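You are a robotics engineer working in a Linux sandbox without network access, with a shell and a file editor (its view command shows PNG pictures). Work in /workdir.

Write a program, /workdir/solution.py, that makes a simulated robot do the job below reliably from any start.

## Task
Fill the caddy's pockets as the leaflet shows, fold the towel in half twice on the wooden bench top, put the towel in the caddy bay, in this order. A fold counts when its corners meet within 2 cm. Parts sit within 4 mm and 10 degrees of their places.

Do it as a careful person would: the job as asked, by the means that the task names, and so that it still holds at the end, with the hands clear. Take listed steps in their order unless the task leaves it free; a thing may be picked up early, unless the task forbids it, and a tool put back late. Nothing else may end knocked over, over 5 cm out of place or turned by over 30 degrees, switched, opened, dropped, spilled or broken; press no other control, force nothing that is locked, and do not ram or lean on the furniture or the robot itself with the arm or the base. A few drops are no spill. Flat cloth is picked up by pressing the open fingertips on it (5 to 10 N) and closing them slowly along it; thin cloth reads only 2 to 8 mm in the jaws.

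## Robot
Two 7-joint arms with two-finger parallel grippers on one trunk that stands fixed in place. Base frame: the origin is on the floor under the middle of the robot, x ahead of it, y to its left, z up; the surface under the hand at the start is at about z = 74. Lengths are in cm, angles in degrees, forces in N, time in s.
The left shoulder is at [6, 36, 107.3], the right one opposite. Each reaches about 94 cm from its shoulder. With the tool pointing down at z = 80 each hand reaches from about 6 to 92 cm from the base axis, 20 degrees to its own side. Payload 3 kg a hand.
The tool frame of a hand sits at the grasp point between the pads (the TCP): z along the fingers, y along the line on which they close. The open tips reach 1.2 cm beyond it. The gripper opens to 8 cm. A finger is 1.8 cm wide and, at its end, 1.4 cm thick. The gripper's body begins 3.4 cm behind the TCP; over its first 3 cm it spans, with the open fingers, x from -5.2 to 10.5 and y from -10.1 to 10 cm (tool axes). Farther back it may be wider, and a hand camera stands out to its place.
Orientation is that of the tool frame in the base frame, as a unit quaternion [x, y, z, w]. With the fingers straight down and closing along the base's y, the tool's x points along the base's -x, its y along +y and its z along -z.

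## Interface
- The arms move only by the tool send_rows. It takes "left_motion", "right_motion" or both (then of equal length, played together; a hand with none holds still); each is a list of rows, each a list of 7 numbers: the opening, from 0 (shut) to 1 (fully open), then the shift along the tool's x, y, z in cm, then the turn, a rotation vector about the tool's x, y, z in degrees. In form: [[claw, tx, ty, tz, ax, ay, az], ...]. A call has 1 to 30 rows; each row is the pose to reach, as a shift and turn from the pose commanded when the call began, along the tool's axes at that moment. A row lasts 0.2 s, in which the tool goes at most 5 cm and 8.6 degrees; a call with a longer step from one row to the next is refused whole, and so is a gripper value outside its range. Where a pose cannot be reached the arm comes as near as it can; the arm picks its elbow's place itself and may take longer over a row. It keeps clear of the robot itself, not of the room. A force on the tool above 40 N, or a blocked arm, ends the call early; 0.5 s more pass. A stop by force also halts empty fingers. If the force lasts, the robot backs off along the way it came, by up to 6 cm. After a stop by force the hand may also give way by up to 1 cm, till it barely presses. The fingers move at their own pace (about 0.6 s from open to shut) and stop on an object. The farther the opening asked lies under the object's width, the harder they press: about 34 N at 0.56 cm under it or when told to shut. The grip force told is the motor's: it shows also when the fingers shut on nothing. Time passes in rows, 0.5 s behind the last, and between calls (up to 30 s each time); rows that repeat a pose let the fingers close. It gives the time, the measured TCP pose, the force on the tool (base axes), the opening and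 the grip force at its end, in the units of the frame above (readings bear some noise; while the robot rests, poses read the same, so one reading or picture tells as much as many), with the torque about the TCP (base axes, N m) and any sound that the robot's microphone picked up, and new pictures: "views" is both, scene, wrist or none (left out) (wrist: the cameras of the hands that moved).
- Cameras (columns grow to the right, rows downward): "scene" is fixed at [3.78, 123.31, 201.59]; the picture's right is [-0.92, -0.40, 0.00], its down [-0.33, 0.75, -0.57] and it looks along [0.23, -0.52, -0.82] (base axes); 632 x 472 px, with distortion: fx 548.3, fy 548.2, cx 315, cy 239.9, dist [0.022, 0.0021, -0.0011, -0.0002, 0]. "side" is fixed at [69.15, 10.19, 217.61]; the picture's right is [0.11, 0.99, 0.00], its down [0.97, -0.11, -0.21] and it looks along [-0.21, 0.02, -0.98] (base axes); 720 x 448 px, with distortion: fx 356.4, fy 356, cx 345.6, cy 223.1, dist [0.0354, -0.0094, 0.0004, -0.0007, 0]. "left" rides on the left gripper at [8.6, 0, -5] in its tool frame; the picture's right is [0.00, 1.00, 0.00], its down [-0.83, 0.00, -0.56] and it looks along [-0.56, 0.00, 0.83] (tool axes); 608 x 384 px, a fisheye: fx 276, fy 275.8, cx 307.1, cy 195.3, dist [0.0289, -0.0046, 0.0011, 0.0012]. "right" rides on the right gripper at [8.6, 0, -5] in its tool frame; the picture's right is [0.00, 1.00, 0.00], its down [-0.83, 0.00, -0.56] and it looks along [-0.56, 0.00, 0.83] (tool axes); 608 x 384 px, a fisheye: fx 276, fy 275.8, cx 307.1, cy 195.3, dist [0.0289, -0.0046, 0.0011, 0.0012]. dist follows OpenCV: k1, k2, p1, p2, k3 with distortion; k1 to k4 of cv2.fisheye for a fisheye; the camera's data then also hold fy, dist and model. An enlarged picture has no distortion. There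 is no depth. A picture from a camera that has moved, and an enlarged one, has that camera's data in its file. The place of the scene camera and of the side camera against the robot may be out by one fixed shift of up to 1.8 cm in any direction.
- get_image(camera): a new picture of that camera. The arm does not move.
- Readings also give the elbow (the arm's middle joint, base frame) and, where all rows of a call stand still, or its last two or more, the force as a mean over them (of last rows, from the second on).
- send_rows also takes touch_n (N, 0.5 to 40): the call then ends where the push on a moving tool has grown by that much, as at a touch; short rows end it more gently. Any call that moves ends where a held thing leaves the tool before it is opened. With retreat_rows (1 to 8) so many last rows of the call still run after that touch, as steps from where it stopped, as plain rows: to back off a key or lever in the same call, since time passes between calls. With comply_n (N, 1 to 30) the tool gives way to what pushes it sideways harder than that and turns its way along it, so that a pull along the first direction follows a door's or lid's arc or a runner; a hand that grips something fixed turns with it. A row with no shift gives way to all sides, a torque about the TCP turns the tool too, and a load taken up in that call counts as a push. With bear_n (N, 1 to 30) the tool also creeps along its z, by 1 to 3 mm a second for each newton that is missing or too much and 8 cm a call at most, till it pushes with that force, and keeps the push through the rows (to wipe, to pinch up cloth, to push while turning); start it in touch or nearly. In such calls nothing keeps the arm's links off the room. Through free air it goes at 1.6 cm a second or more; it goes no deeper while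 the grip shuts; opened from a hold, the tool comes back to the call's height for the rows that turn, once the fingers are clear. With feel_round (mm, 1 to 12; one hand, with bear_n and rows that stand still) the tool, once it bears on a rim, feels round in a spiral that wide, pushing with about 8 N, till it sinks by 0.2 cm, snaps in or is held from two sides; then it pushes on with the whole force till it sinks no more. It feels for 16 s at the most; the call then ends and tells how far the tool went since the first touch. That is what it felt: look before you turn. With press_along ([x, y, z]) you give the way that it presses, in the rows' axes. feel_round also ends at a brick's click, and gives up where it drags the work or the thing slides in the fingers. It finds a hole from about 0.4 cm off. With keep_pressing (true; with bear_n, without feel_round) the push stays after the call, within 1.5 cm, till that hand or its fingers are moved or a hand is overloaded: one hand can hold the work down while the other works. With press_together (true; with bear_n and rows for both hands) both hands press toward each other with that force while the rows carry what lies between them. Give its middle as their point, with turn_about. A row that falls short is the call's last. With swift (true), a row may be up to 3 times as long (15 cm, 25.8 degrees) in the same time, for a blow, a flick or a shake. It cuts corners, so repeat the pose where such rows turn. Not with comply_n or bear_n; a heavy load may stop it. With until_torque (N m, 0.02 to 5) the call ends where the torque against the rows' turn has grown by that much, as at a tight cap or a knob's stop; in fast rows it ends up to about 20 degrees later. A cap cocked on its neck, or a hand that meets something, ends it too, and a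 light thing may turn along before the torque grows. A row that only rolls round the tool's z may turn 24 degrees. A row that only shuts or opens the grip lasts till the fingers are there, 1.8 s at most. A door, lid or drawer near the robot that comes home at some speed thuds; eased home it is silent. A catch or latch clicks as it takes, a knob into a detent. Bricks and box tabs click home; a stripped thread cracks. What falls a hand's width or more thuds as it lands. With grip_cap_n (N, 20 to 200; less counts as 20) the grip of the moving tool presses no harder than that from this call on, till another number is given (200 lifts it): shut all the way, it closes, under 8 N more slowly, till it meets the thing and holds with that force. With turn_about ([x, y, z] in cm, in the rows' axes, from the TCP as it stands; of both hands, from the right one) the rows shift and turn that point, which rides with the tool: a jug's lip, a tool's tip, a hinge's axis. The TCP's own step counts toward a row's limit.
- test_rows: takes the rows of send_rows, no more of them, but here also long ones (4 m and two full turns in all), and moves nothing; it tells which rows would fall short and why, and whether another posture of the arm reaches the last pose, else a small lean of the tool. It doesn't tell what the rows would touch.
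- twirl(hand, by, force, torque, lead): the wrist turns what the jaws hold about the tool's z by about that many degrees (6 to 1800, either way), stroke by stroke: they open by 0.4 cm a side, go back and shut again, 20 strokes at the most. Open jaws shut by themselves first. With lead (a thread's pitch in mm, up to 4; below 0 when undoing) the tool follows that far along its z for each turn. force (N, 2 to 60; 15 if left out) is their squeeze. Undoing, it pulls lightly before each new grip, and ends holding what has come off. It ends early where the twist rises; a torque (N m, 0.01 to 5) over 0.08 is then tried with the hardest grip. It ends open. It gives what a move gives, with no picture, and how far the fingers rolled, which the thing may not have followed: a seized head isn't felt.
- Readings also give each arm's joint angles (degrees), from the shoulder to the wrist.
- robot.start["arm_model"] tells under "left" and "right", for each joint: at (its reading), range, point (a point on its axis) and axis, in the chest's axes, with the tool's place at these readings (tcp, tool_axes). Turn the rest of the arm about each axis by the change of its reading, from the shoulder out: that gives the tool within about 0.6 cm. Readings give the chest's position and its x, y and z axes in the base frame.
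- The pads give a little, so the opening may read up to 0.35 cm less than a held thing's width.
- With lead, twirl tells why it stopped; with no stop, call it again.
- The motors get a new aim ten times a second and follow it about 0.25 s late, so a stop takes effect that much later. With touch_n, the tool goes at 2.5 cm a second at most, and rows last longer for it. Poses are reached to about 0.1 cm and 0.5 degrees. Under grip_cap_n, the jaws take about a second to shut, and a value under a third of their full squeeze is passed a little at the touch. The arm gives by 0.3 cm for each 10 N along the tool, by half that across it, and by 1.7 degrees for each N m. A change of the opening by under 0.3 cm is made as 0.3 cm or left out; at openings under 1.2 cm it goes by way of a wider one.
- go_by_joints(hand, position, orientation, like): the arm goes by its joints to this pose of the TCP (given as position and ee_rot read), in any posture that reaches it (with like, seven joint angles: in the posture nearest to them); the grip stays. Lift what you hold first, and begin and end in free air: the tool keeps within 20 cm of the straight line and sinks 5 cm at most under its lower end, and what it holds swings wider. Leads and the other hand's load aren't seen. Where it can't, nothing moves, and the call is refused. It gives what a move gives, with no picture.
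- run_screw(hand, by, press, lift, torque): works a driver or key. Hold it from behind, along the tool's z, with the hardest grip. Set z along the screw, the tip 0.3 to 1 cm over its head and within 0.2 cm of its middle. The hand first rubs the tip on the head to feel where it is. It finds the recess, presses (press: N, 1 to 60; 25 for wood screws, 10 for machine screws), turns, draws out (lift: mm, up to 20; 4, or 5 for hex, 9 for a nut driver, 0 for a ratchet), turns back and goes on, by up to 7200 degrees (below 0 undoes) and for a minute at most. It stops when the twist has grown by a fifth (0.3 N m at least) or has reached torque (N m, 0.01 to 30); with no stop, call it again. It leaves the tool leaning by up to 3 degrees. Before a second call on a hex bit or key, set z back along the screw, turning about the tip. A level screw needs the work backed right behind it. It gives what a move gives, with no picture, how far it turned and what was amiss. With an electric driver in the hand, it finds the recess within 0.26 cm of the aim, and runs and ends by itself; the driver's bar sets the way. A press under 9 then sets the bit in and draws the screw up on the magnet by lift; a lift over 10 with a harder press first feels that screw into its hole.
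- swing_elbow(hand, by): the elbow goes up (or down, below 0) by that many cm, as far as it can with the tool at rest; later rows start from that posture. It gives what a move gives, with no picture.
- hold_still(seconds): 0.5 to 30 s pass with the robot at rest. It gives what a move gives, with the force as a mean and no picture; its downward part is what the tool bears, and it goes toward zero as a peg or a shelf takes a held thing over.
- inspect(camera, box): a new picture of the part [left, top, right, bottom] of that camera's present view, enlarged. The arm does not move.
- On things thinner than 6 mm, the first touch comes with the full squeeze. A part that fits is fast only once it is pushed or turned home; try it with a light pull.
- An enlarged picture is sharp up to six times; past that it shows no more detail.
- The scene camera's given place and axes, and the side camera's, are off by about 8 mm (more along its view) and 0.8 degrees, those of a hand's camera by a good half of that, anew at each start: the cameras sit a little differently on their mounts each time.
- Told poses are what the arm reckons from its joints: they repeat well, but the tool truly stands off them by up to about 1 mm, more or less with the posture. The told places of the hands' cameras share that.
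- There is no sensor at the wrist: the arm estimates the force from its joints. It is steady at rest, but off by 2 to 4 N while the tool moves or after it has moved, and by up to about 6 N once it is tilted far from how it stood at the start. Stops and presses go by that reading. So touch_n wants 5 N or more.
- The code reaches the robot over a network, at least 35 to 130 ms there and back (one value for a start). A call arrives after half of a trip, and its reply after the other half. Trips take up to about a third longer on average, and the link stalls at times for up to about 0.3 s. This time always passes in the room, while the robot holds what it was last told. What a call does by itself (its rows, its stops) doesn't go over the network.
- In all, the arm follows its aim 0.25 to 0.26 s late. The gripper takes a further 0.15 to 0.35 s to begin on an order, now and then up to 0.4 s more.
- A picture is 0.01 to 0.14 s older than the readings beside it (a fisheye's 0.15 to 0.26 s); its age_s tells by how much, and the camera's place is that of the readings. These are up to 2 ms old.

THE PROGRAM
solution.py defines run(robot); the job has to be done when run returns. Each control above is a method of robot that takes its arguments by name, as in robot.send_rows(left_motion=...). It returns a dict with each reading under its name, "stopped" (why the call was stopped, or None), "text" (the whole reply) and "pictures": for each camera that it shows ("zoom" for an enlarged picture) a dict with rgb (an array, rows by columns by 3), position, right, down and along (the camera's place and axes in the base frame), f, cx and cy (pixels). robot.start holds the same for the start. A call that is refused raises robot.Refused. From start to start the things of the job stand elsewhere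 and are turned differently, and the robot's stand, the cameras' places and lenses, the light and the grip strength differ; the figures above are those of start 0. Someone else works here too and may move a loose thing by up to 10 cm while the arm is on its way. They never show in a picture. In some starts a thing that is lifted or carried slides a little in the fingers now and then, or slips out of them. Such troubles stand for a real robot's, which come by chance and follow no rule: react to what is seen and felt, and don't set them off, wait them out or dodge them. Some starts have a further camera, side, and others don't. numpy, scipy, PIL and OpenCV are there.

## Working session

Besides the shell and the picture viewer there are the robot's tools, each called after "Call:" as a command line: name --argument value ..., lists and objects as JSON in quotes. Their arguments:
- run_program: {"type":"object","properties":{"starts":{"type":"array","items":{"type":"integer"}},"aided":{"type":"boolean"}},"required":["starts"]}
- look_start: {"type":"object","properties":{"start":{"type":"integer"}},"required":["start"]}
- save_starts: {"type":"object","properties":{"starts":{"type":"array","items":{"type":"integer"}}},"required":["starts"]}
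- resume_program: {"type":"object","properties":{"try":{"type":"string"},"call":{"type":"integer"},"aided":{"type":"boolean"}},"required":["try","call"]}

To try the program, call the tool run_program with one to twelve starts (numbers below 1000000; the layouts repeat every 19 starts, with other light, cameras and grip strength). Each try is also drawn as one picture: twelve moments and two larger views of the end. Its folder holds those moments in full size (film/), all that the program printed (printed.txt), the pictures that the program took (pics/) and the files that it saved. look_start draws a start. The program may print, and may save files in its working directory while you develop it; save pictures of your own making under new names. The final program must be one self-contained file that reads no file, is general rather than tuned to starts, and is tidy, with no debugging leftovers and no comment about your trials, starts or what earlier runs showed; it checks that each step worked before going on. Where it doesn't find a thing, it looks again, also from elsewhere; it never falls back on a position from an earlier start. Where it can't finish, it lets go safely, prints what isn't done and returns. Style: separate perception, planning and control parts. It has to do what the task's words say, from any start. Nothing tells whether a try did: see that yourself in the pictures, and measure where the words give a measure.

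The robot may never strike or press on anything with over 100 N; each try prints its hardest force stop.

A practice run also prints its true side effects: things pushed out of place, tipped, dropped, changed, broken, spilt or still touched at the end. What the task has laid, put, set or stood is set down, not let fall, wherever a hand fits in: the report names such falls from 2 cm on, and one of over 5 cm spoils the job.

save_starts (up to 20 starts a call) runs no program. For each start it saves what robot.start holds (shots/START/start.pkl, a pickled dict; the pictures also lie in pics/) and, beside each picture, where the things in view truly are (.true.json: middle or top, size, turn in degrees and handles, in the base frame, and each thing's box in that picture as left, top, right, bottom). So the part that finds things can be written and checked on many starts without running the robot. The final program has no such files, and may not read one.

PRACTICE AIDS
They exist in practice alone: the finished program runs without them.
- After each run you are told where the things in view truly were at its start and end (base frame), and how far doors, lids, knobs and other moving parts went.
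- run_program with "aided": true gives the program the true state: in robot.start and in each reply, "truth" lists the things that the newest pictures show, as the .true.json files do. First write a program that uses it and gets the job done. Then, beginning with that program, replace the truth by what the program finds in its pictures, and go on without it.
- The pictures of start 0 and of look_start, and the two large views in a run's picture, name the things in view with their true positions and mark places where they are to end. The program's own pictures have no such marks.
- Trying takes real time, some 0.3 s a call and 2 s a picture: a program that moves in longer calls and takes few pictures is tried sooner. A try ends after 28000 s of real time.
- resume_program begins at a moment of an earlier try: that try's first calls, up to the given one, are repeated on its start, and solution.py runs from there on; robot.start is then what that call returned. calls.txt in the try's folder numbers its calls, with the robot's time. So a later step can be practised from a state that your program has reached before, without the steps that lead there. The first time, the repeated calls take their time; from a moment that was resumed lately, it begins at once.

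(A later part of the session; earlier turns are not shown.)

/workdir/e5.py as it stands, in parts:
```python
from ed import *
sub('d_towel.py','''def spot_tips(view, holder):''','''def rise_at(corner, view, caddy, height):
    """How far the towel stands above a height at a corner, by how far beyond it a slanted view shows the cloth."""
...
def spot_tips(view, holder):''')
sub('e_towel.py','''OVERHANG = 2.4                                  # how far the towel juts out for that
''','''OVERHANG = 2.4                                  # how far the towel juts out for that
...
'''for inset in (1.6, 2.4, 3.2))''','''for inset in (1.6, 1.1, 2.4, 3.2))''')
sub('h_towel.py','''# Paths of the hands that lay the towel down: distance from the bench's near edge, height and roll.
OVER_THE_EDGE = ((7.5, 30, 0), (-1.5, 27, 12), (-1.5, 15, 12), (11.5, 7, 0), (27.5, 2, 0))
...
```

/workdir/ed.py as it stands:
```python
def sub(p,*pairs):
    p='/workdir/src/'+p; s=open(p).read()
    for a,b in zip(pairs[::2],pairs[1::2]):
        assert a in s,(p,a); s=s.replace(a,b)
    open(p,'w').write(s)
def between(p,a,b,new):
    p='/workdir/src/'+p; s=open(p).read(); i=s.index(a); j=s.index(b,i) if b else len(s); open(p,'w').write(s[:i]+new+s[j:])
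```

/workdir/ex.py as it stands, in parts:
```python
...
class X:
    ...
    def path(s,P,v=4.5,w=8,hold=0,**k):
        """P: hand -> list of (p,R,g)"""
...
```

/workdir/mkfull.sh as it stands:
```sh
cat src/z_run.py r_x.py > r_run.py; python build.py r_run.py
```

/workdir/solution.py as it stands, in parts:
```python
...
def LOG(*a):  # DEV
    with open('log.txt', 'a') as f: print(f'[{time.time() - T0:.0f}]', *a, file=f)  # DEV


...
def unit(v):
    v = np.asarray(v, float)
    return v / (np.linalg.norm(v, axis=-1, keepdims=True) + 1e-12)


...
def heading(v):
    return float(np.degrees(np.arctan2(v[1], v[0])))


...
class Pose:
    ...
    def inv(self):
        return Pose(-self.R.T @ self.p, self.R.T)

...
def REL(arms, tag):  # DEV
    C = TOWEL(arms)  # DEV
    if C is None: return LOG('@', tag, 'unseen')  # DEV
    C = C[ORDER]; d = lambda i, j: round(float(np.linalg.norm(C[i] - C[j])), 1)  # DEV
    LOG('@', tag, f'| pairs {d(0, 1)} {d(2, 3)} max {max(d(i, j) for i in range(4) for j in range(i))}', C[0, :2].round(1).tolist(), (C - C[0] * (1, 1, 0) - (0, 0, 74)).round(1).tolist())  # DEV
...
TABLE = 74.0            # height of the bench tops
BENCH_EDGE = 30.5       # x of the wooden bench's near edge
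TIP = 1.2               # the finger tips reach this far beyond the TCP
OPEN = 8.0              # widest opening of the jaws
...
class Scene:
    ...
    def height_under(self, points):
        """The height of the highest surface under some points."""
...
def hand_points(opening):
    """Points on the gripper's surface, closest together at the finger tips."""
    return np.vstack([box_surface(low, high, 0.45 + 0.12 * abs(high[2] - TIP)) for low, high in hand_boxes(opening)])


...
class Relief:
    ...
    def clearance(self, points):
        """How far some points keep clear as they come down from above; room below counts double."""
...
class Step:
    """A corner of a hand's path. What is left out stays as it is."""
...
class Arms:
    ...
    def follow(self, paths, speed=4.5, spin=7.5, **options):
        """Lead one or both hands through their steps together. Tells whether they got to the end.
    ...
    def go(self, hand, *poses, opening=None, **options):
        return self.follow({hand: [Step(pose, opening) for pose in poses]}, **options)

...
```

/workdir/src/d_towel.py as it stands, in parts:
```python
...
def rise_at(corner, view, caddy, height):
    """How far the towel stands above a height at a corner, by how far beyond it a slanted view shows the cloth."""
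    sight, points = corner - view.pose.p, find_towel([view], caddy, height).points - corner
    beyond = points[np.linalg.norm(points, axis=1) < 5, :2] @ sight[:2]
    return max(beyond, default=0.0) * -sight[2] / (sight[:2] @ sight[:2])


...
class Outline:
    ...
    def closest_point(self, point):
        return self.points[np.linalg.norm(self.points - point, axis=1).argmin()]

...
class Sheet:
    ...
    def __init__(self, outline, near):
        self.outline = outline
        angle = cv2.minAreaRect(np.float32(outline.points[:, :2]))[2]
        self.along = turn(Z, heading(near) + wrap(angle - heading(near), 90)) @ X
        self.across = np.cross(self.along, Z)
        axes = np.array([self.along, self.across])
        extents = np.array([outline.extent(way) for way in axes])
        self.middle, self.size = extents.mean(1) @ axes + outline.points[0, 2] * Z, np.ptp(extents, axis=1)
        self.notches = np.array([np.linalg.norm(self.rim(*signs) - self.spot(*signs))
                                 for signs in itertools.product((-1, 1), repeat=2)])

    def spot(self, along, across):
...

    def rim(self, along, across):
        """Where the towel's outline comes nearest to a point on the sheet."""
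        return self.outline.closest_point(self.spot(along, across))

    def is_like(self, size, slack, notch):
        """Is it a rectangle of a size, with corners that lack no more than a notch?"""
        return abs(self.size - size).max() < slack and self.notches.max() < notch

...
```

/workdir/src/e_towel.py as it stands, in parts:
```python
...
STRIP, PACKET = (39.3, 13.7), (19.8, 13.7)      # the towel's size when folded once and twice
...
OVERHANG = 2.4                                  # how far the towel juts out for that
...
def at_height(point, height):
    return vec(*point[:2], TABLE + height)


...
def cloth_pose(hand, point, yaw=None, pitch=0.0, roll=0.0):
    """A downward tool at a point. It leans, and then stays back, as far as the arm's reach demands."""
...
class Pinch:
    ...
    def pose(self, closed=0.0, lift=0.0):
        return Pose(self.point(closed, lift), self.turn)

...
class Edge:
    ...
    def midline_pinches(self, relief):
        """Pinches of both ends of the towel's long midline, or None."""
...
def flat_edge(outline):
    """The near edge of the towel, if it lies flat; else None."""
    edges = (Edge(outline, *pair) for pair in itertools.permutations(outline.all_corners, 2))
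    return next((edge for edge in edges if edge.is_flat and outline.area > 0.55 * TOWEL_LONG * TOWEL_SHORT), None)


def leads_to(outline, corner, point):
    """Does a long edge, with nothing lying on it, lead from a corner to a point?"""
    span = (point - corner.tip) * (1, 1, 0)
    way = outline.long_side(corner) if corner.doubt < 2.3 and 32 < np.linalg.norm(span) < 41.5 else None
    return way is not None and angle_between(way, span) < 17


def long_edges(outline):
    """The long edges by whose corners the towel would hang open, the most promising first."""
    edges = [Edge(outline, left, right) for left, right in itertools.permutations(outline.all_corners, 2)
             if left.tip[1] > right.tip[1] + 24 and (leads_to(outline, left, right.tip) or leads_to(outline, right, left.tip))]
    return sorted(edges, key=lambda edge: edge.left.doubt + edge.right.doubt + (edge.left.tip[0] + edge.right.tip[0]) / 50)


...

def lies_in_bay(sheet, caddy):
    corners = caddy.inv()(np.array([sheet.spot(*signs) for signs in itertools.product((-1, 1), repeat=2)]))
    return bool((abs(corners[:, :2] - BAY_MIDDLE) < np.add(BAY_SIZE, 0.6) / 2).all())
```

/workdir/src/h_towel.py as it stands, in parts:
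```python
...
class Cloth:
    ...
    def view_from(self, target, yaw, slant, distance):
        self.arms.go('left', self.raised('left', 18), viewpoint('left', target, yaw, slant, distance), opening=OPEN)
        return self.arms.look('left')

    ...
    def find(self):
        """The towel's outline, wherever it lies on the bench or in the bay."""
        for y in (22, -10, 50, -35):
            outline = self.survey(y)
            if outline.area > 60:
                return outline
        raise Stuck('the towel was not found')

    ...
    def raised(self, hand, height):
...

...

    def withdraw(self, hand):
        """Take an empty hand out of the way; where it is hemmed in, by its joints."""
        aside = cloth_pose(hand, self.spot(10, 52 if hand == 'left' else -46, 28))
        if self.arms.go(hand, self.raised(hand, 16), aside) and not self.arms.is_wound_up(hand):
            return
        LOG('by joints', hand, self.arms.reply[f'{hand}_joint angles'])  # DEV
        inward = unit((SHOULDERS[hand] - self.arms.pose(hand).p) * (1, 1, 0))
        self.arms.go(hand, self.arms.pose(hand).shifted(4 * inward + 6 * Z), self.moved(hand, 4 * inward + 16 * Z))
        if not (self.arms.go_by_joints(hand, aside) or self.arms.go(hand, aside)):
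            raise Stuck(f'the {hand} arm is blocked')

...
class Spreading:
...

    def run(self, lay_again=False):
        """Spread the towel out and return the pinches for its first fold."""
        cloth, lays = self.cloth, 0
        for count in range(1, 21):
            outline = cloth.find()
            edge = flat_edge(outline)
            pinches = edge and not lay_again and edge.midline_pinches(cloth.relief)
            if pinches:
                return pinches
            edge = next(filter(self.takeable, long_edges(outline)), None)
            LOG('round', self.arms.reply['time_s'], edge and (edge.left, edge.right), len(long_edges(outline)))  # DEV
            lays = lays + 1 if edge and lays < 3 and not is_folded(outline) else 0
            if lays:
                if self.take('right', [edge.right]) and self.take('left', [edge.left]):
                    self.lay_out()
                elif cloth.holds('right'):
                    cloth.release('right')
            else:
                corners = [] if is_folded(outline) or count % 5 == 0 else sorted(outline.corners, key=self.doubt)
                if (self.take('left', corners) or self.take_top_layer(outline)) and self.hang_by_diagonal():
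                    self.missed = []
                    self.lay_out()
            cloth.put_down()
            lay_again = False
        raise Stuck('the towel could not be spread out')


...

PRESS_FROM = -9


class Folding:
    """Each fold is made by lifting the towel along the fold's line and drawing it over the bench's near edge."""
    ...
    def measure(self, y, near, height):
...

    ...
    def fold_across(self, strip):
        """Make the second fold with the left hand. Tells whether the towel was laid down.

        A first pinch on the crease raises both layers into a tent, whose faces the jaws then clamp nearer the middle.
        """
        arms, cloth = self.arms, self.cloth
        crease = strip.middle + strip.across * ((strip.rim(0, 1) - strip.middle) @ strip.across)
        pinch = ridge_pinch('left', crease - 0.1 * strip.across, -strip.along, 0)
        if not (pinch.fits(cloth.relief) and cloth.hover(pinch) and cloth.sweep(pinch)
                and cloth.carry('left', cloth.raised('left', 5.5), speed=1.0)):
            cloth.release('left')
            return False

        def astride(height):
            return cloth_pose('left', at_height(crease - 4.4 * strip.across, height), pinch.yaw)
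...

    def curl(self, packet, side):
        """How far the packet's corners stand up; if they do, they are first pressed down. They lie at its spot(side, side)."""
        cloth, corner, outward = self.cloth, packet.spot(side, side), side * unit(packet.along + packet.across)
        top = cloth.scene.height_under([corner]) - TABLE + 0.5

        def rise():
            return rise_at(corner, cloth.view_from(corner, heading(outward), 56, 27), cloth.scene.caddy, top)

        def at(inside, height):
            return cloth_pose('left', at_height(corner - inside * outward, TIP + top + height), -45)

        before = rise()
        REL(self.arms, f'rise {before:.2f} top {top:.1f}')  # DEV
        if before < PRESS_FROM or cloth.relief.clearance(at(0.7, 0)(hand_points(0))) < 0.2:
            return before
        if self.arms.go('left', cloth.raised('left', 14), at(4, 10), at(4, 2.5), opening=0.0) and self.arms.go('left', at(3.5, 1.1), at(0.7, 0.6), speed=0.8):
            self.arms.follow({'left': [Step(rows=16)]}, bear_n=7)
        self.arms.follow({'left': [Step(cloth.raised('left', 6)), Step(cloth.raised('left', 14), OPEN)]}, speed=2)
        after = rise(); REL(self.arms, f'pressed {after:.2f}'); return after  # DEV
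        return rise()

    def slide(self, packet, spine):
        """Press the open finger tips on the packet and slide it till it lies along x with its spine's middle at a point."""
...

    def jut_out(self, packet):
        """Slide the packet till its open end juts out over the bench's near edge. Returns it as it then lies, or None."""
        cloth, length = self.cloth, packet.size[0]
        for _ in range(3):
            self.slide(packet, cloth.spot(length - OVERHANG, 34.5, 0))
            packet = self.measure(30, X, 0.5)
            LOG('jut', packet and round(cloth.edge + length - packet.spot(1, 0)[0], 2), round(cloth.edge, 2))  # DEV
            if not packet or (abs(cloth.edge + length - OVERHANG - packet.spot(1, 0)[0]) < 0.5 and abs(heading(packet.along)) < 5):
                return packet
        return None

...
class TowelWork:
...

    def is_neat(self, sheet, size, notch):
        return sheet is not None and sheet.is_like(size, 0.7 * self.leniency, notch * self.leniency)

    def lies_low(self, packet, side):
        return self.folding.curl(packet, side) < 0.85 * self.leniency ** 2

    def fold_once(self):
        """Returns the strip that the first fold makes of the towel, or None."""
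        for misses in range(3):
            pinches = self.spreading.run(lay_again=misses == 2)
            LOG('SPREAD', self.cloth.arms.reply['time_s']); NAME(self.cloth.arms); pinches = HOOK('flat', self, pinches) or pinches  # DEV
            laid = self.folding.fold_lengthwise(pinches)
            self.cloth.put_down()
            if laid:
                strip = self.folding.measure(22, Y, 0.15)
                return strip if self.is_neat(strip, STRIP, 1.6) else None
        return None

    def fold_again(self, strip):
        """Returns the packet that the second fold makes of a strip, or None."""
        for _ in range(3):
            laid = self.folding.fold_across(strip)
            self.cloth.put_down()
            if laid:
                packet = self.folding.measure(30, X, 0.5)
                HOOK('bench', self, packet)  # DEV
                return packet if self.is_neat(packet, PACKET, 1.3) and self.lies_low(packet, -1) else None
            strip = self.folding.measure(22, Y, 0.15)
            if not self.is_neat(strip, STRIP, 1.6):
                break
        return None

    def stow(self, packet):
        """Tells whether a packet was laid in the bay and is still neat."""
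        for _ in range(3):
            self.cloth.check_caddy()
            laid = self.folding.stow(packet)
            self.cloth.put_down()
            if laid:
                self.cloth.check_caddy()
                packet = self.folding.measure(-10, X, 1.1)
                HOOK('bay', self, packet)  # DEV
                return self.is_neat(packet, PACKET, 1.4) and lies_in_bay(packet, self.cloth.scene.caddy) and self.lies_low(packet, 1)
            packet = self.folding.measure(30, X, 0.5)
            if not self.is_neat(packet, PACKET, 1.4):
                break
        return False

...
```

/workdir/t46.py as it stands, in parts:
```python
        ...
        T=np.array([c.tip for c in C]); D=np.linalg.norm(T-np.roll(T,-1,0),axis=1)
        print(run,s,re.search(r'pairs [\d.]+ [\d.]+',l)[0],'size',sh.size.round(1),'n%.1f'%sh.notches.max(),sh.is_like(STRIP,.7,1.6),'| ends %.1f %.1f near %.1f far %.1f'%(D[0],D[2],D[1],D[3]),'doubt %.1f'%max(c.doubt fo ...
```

```bash
cd /workdir && grep -n "CADDY_RIM\b" src/b_models.py | head -2; grep -n -A12 "^def hand_boxes" src/*.py; cat ed.py; cat src/a_head.py
```

```text
142:CADDY_FLOOR, FOAM_TOP, CADDY_RIM = 0.6, 2.6, 3.0
143:CADDY = [box(30.6, 28.4, (0.0, CADDY_RIM), 'orange'), well(0, -10, (29.8, 7.6), CADDY_RIM, FOAM_TOP, 'foam')]
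src/b_models.py:45:def hand_boxes(opening):
src/b_models.py-46-    """The gripper as boxes (low corner, high corner) in the tool frame; the fingers come first."""
src/b_models.py-47-    h = opening / 2
src/b_models.py-48-    finger = [((-0.9, h, -1.0), (0.9, h + 1.4, TIP)),
src/b_models.py-49-              ((-1.1, h + 0.3, -2.2), (1.1, h + 2.0, -1.0)),
src/b_models.py-50-              ((-1.1, h + 0.6, -3.6), (1.1, h + 2.6, -2.2))]
src/b_models.py-51-    mirrored = [((lo[0], -hi[1], lo[2]), (hi[0], -lo[1], hi[2])) for lo, hi in finger]
src/b_models.py-52-    body = [((-2.4, -10.1, -5.0), (2.4, 10.1, -3.4)),
src/b_models.py-53-            ((-3.2, -10.4, -11.0), (3.2, 10.4, -5.0)),
src/b_models.py-54-            ((-5.2, -3.0, -9.0), (0.0, 3.0, -3.5)),
src/b_models.py-55-            ((0.0, -2.0, -10.0), (10.5, 2.0, -3.5)),
src/b_models.py-56-            ((-5.0, -5.0, -30.0), (5.0, 5.0, -11.0))]
src/b_models.py-57-    return np.array(finger + mirrored + body, float)
def sub(p,*pairs):
    p='/workdir/src/'+p; s=open(p).read()
    for a,b in zip(pairs[::2],pairs[1::2]):
        assert a in s,(p,a); s=s.replace(a,b)
    open(p,'w').write(s)
def between(p,a,b,new):
    p='/workdir/src/'+p; s=open(p).read(); i=s.index(a); j=s.index(b,i) if b else len(s); open(p,'w').write(s[:i]+new+s[j:])
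"""Kit a pit caddy: fill its pockets as the leaflet shows, fold the towel twice, lay it in the bay.

Lengths are in cm, angles in degrees, forces in N; poses are in the robot's base frame.
"""
import copy
import functools
import itertools
from dataclasses import dataclass, field, replace

import cv2
import numpy as np
from scipy import ndimage
from scipy.spatial import ConvexHull
from scipy.spatial.transform import Rotation
import pickle, time, os  # DEV
np.set_printoptions(precision=2, suppress=True, linewidth=200)  # DEV
cv2.setNumThreads(1)  # DEV
T0 = time.time()  # DEV
def LOG(*a):  # DEV
    with open('log.txt', 'a') as f: print(f'[{time.time() - T0:.0f}]', *a, file=f)  # DEV


# ======================================================================================
# Geometry
# ======================================================================================

X, Y, Z = np.eye(3)


def vec(*values):
    return np.array(values, float)


def unit(v):
    v = np.asarray(v, float)
    return v / (np.linalg.norm(v, axis=-1, keepdims=True) + 1e-12)


def turn(axis, degrees):
    """Rotation matrix about an axis."""
    return Rotation.from_rotvec(unit(axis) * np.radians(degrees)).as_matrix()


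def rotvec(matrix):
    """Rotation vector of a matrix, in degrees."""
    return Rotation.from_matrix(matrix).as_rotvec(degrees=True)


def heading(v):
    return float(np.degrees(np.arctan2(v[1], v[0])))


def angle_between(a, b):
    return float(np.degrees(np.arccos(np.clip(unit(a) @ unit(b), -1, 1))))


def wrap(degrees, period=360.0):
    return (degrees + period / 2) % period - period / 2


class Pose:
    """A rigid transform: rotation matrix R and position p."""

    def __init__(self, p=(0, 0, 0), R=np.eye(3)):
        self.p, self.R = np.array(p, float), np.array(R, float)

    def __matmul__(self, other):
        return Pose(self.p + self.R @ other.p, self.R @ other.R)

    def __call__(self, points):
        return np.asarray(points, float) @ self.R.T + self.p

    def __repr__(self): return f'<{self.p} yaw {heading(self.R[:, 0]):.1f} z {self.R[:, 2]}>'  # DEV
    def inv(self):
        return Pose(-self.R.T @ self.p, self.R.T)

    def shifted(self, shift):
        return Pose(self.p + shift, self.R)

    def nudged(self, step):
        """Moved by a shift and a rotation vector (radians), both along its own axes."""
        return self @ Pose(step[:3], Rotation.from_rotvec(step[3:]).as_matrix())

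    def towards(self, other, share):
        spin = Rotation.from_rotvec(share * rotvec(self.R.T @ other.R), degrees=True)
        return Pose(self.p + share * (other.p - self.p), self.R @ spin.as_matrix())

    def gap(self, other):
        """Distance and angle to another pose."""
        return np.linalg.norm(self.p - other.p), np.linalg.norm(rotvec(self.R.T @ other.R))
VERBOSE = False  # DEV
def TRUE(arms, part):  # DEV
    names = {'servo': 'spare servo', 'motor': 'spare motor', 'cell': 'purple cell'}  # DEV
    c = part.pose((part.kind.corners.min(0) + part.kind.corners.max(0)) / 2)  # DEV
    T = [t for t in getattr(arms, 'truth', None) or [] if t['name'] == names.get(part.kind.name, part.kind.name)]  # DEV
    t = min(T, key=lambda t: np.linalg.norm(c - t['centre']), default=None)  # DEV
    return f"| err {c - t['centre']} T{part.tilt:.1f}/{t['tilt']} y{wrap(heading(part.pose.R[:, 0]) - t['yaw']):.1f}" if t else ''  # DEV
SHOWN = []  # DEV
def TOWEL(arms):  # DEV
    t = [t for t in getattr(arms, 'truth', None) or [] if t['name'] == 'towel']  # DEV
    return np.array(t[0]['own_corners']) if t else None  # DEV
def SHOW(arms, view=None, o=None):  # DEV
    if view is None: view = arms.look('left')  # DEV
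    C = TOWEL(arms); k = 1.0  # DEV
    im = np.clip(sample(view.rgb, view.project(BENCH_GRID)), 0, 255).astype(np.uint8)  # DEV
    px = lambda p: (int(round((p[1] + 20) / CELL_CM)), int(round((p[0] - 24) / CELL_CM)))  # DEV
    for p in o.points if o else []: im[min(px(p)[1], 299), min(px(p)[0], 599)] = (0, 255, 255)  # DEV
    for c in o.corners if o else []: cv2.putText(im, f'{c.doubt:.1f}', px(c.tip + 2 * c.outward), 0, .35, (0, 0, 0), 1)  # DEV
    for i, c in enumerate(C if C is not None else []): cv2.putText(im, str(i + 1), px(c + (1, -.8, 0)), 0, .4, (0, 200, 0) if c[2] < 76 else (0, 0, 255), 1)  # DEV
    y0 = int((getattr(arms, 'wall', 23) + 10) / CELL_CM); im = im[:250, y0:y0 + 320].copy(); n = len(SHOWN); SHOWN.append(n)  # DEV
    cv2.putText(im, str(n), (3, 14), 0, .5, (255, 0, 255), 2); cv2.imwrite(f'o{n:02d}.png', im[..., ::-1])  # DEV
    LOG(f'#{n}', arms.reply['time_s'], None if C is None else C.tolist(), f'area {o.area:.0f} {o.corners}' if o else '')  # DEV
def MARK(arms, tag, *more):  # DEV
    if tag[0].islower(): arms.look('left')  # DEV
    C = TOWEL(arms)  # DEV
    if C is None: return LOG('@', tag, 'unseen')  # DEV
    d = lambda i, j: round(float(np.linalg.norm(C[i] - C[j])), 1)  # DEV
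    LOG('@', tag, f'pairs {d(0, 1)} {d(2, 3)} max {max(d(i, j) for i in range(4) for j in range(i))}', C.tolist(), *more)  # DEV
def REL(arms, tag):  # DEV
    C = TOWEL(arms)  # DEV
    if C is None: return LOG('@', tag, 'unseen')  # DEV
    C = C[ORDER]; d = lambda i, j: round(float(np.linalg.norm(C[i] - C[j])), 1)  # DEV
    LOG('@', tag, f'| pairs {d(0, 1)} {d(2, 3)} max {max(d(i, j) for i in range(4) for j in range(i))}', C[0, :2].round(1).tolist(), (C - C[0] * (1, 1, 0) - (0, 0, 74)).round(1).tolist())  # DEV
ORDER = [0, 1, 2, 3]  # DEV
def NAME(arms):  # DEV
    C = TOWEL(arms)  # DEV
    if C is not None: ORDER[:] = [int(np.argmax((C - C.mean(0))[:, :2] @ d)) for d in ((-1, 1), (1, 1), (1, -1), (-1, -1))]; LOG('@ flat', C[ORDER].tolist())  # DEV
def TIPSHOW(arms, view, spot):  # DEV
    im = np.clip(view.rgb, 0, 255).astype(np.uint8).copy(); C = TOWEL(arms); n = len(SHOWN); SHOWN.append(n)  # DEV
    for s in spot: cv2.circle(im, tuple(int(v) for v in view.project(s)), 5, (0, 255, 255), 2)  # DEV
    for i, c in enumerate(C if C is not None else []): cv2.putText(im, str(i + 1), tuple(int(v) for v in view.project(c) + (-4, 4)), 0, .5, (0, 200, 0), 2)  # DEV
    cv2.imwrite(f'o{n:02d}.png', im[:, 104:504, ::-1]); LOG(f'#{n}', arms.reply['time_s'], spot, None if C is None else C.tolist())  # DEV
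def HOOK(*a): return None  # DEV
```

```bash
cd /workdir && cp -r src old/src_102 && cat > /tmp/e.py <<'E'
import sys; sys.path.insert(0,'/workdir')
from ed import *
sub('e_towel.py',
"""             if left.tip[1] > right.tip[1] + 24 and (leads_to(outline, left, right.tip) or leads_to(outline, right, left.tip))]""",
"""             if left.tip[1] > right.tip[1] + 24 and right.tip[0] < BENCH_EDGE + 20
             and (leads_to(outline, left, right.tip) or leads_to(outline, right, left.tip))]""",
"""def lies_in_bay(sheet, caddy):
    corners = caddy.inv()(np.array([sheet.spot(*signs) for signs in itertools.product((-1, 1), repeat=2)]))
""",
'''def is_neat_strip(sheet, leniency):
    """Do the two layers cover each other? The corners tell, also where the strip lies a little curved."""
    corners = [min(sheet.outline.all_corners, key=lambda corner: np.linalg.norm(corner.tip - spot), default=None)
               for spot in sheet.corners]
    if not all(corner and corner.doubt < 0.9 * leniency ** 2 for corner in corners):
        return False
    tips = np.array([corner.tip for corner in corners])
    excess = np.linalg.norm(tips - np.roll(tips, 1, 0), axis=1) - np.tile(STRIP, 2)
    return bool((excess < leniency * np.tile((1.1, 0.7), 2)).all() and excess.min() > -2.6 and sheet.notches.max() < 2.6)


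def lies_in_bay(sheet, caddy):
    corners = caddy.inv()(sheet.corners)
''')
sub('d_towel.py',
"""        self.notches = np.array([np.linalg.norm(self.rim(*signs) - self.spot(*signs))
                                 for signs in itertools.product((-1, 1), repeat=2)])
""",
"""        self.corners = np.array([self.spot(*signs) for signs in ((1, 1), (1, -1), (-1, -1), (-1, 1))])
        self.notches = np.array([np.linalg.norm(outline.closest_point(corner) - corner) for corner in self.corners])
""",
'''    def rim(self, along, across):
        """Where the towel's outline comes nearest to a point on the sheet."""
        return self.outline.closest_point(self.spot(along, across))

''','')
sub('h_towel.py',
"strip.rim(0, 1)","strip.outline.closest_point(strip.spot(0, 1))",
"""        crease = strip.middle + strip.across * ((strip.outline.closest_point(strip.spot(0, 1)) - strip.middle) @ strip.across)
""","""        crease = strip.outline.closest_point(strip.spot(0, 1))
        crease = strip.middle + strip.across * ((crease - strip.middle) @ strip.across)
""",
'''    def withdraw(self, hand):''',
'''    def slide(self, start, goal):
        """Press the left hand's open finger tips on the cloth and slide it. Both places are given by a point and a yaw."""
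        arms = self.arms

        def on(place, height):
            return cloth_pose('left', at_height(place[0], TIP + height), place[1])

        if (arms.follow({'left': [Step(self.raised('left', 14)), Step(on(start, 10), 7.0), Step(on(start, 2))]})
                and arms.go('left', on(start, 0.5), speed=0.6) and arms.follow({'left': [Step(rows=4)]}, bear_n=6)):
            arms.follow({'left': [Step(on(goal, arms.pose('left').p[2] - TABLE - TIP)), Step()]}, speed=1.0, spin=4, bear_n=6)
        arms.go('left', self.raised('left', 10), speed=2)

    def withdraw(self, hand):''',
'''    def run(self, lay_again=False):
        """Spread the towel out and return the pinches for its first fold."""
        cloth, lays = self.cloth, 0
        for count in range(1, 21):
            outline = cloth.find()
            edge = flat_edge(outline)
            pinches = edge and not lay_again and edge.midline_pinches(cloth.relief)
            if pinches:
                return pinches
''','''    def draw_nearer(self, edge):
        """Slide the flat towel's right end toward the right arm, until its near edge lies along the bench's."""
        def place(corner, along):
            return corner + 6 * along + 8 * np.cross(along, Z), heading(along) - 180

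        goal = self.cloth.spot(-0.2, min(edge.right.tip[1] - self.cloth.wall, 2.5), 0)
        LOG('DRAW', edge.right, edge.left)  # DEV
        self.cloth.slide(place(edge.right.tip, edge.along), place(goal, Y))

    def run(self, lay_again=False):
        """Spread the towel out and return the pinches for its first fold."""
        cloth, lays, draws = self.cloth, 0, 0
        for count in range(1, 26):
            outline = cloth.find()
            edge = None if lay_again else flat_edge(outline)
            pinches = edge and edge.midline_pinches(cloth.relief)
            if pinches:
                return pinches
            draws = draws + 1 if edge and draws < 2 else 0
            if draws:
                self.draw_nearer(edge)
                continue
''',
"PRESS_FROM = -9\n\n\n","",
'''            self.slide(packet, cloth.spot(length - OVERHANG, 34.5, 0))
''','''            start, goal = packet.spot(1, 0), cloth.spot(length - OVERHANG, 34.5, 0)
            cloth.slide(place(start, packet.along), place(goal + 0.4 * unit(goal - start), X))
''',
'''        cloth, length = self.cloth, packet.size[0]
''','''        cloth, length = self.cloth, packet.size[0]

        def place(spine, along):
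            return spine - 7.5 * along, heading(along) + 90

''',
'''    def is_neat(self, sheet, size, notch):
        return sheet is not None and sheet.is_like(size, 0.7 * self.leniency, notch * self.leniency)

    def lies_low(self, packet, side):
        return self.folding.curl(packet, side) < 0.85 * self.leniency ** 2
''','''    def neat_strip(self):
        """The towel, if it lies neatly folded once; else None."""
        strip = self.folding.measure(22, Y, 0.15)
        return strip if strip and is_neat_strip(strip, self.leniency) else None

    def is_neat(self, packet, notch):
        return packet is not None and packet.is_like(PACKET, 0.7 * self.leniency, notch * self.leniency)

    def lies_low(self, packet, side):
        return self.folding.flatten(packet, side) < 0.85 * self.leniency ** 2
''',
'''                strip = self.folding.measure(22, Y, 0.15)
                return strip if self.is_neat(strip, STRIP, 1.6) else None
''','''                return self.neat_strip()
''',
'''            strip = self.folding.measure(22, Y, 0.15)
            if not self.is_neat(strip, STRIP, 1.6):
''','''            strip = self.neat_strip()
            if not strip:
''',
"packet, PACKET, 1.3","packet, 1.3","packet, PACKET, 1.4","packet, 1.4")
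between('h_towel.py','    def curl(self','    def jut_out(','''    def flatten(self, packet, side):
        """Press down the packet's corners, which lie at its spot(side, side). Returns how far they still stand up."""
        arms, cloth = self.arms, self.cloth
        corner, outward = packet.spot(side, side), side * unit(packet.along + packet.across)
        top = cloth.scene.height_under([corner]) - TABLE + 0.5

        def at(inside, height):
            return cloth_pose('left', at_height(corner - inside * outward, TIP + top + height), -45)

        if cloth.relief.clearance(at(0.7, 0)(hand_points(0))) > 0.2:
            if (arms.go('left', cloth.raised('left', 14), at(4, 10), at(4, 2.5), opening=0.0)
                    and arms.go('left', at(3.5, 1.1), at(0.7, 0.6), speed=0.8)):
                arms.follow({'left': [Step(rows=16)]}, bear_n=7)
            arms.follow({'left': [Step(cloth.raised('left', 6)), Step(cloth.raised('left', 14), OPEN)]}, speed=2)
        view = cloth.view_from(corner, heading(outward), 56, 27)
        REL(self.arms, f'pressed {rise_at(corner, view, cloth.scene.caddy, top):.2f}')  # DEV
        return rise_at(corner, view, cloth.scene.caddy, top)

''')
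E
python /tmp/e.py && cat > r_x.py <<'E'
def HOOK(kind, w, thing=None):
    if kind == 'prepared':
        f = w; arms, scene = f.arms, f.scene; f.cap = arms.reply['time_s'] + 640; arms.wall = f.wall
        pickle.dump((scene.caddy.p, scene.caddy.R, scene.leaflet and scene.leaflet.p, scene.bare, scene.clutter, f.wall, {h: (m.error, m.gain) for h, m in arms.mounts.items()}), open('state.pkl', 'wb'))
E
sed -i 's/sh.is_like(STRIP,.7,1.6)/sh.is_like(STRIP,.7,1.6),is_neat_strip(sh,1)/' t46.py; python t46.py 100 101 102 | cut -c1-70; sh mkfull.sh; python -m pyflakes solution.py 2>&1 | head; grep -n "\.rim(" solution.py
```

```text
100 57 pairs 3.0 1.2 size [39.1 13.7] n0.9 True False | ends 13.2 13.5
100 59 pairs 2.1 2.0 size [39.8 13.6] n1.3 True False | ends 12.5 13.0
100 62 pairs 1.1 1.2 size [39.5 13.7] n1.2 True True | ends 13.5 11.3 
100 64 pairs 0.5 2.6 size [39.6 13.8] n0.7 True True | ends 13.7 13.6 
100 65 pairs 1.6 1.2 size [39.4 13.6] n0.7 True True | ends 13.1 13.6 
100 66 pairs 1.0 1.0 size [39.1 14. ] n1.0 True True | ends 13.3 13.3 
100 67 pairs 2.2 3.6 size [40.1 14.7] n1.9 False False | ends 13.4 13.
100 67 pairs 0.9 1.0 size [39.4 13.8] n0.7 True True | ends 13.2 13.4 
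100 69 pairs 0.3 0.6 size [39.6 13.9] n0.7 True True | ends 13.5 13.6 
100 72 pairs 0.2 0.4 size [39. 14.] n0.8 True True | ends 13.5 13.4 ne
100 73 pairs 1.1 1.1 size [39.5 13.6] n1.0 True True | ends 13.0 13.5 
100 74 pairs 1.7 0.8 size [39.6 14.2] n0.8 True True | ends 13.4 13.4 
101 76 pairs 0.3 0.6 size [39.5 14.2] n1.2 True True | ends 13.1 13.8 
101 76 pairs 1.3 0.9 size [40.1 13.8] n1.2 False True | ends 13.0 13.5
101 77 pairs 1.3 0.2 size [39.7 14. ] n0.7 True True | ends 13.4 13.9 
101 79 pairs 0.6 0.8 size [39.6 13.9] n0.7 True True | ends 13.4 13.5 
101 81 pairs 0.2 0.3 size [39.  14.5] n1.2 False True | ends 13.4 13.6
101 82 pairs 1.0 0.6 size [38.9 14.4] n1.3 True True | ends 13.7 13.3 
101 84 pairs 1.5 1.0 size [39.6 14.4] n1.0 True True | ends 13.6 13.6 
101 84 pairs 0.6 1.8 size [39.9 14. ] n0.8 True True | ends 13.8 13.6 
101 89 pairs 0.1 0.7 size [39.2 14.4] n1.1 True True | ends 13.4 13.8 
101 90 pairs 0.5 0.6 size [39.4 14.1] n0.7 True True | ends 13.6 13.6 
101 94 pairs 0.6 1.9 size [39.8 14. ] n0.9 True True | ends 13.4 13.1 
102 1009 pairs 0.9 1.6 size [39.6 14.2] n1.1 True True | ends 13.6 13.
102 1011 pairs 1.1 1.1 size [39.5 14.1] n1.1 True True | ends 13.6 13.
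102 1014 pairs 0.6 1.0 size [39.1 15. ] n1.7 False True | ends 13.9 13
102 1016 pairs 0.8 0.8 size [38.6 14.7] n1.6 False True | ends 13.4 13
102 1019 pairs 0.2 0.9 size [39.4 14.3] n1.0 True True | ends 13.4 13.
102 1022 pairs 1.0 0.6 size [39.4 14.1] n1.3 True True | ends 13.1 12.
102 1023 pairs 1.1 0.9 size [39.3 14.2] n1.3 True True | ends 13.2 13.
102 1025 pairs 1.1 0.9 size [39.3 14.1] n1.1 True True | ends 13.5 13.
2723 lines
python3.13: No module named pyflakes
```

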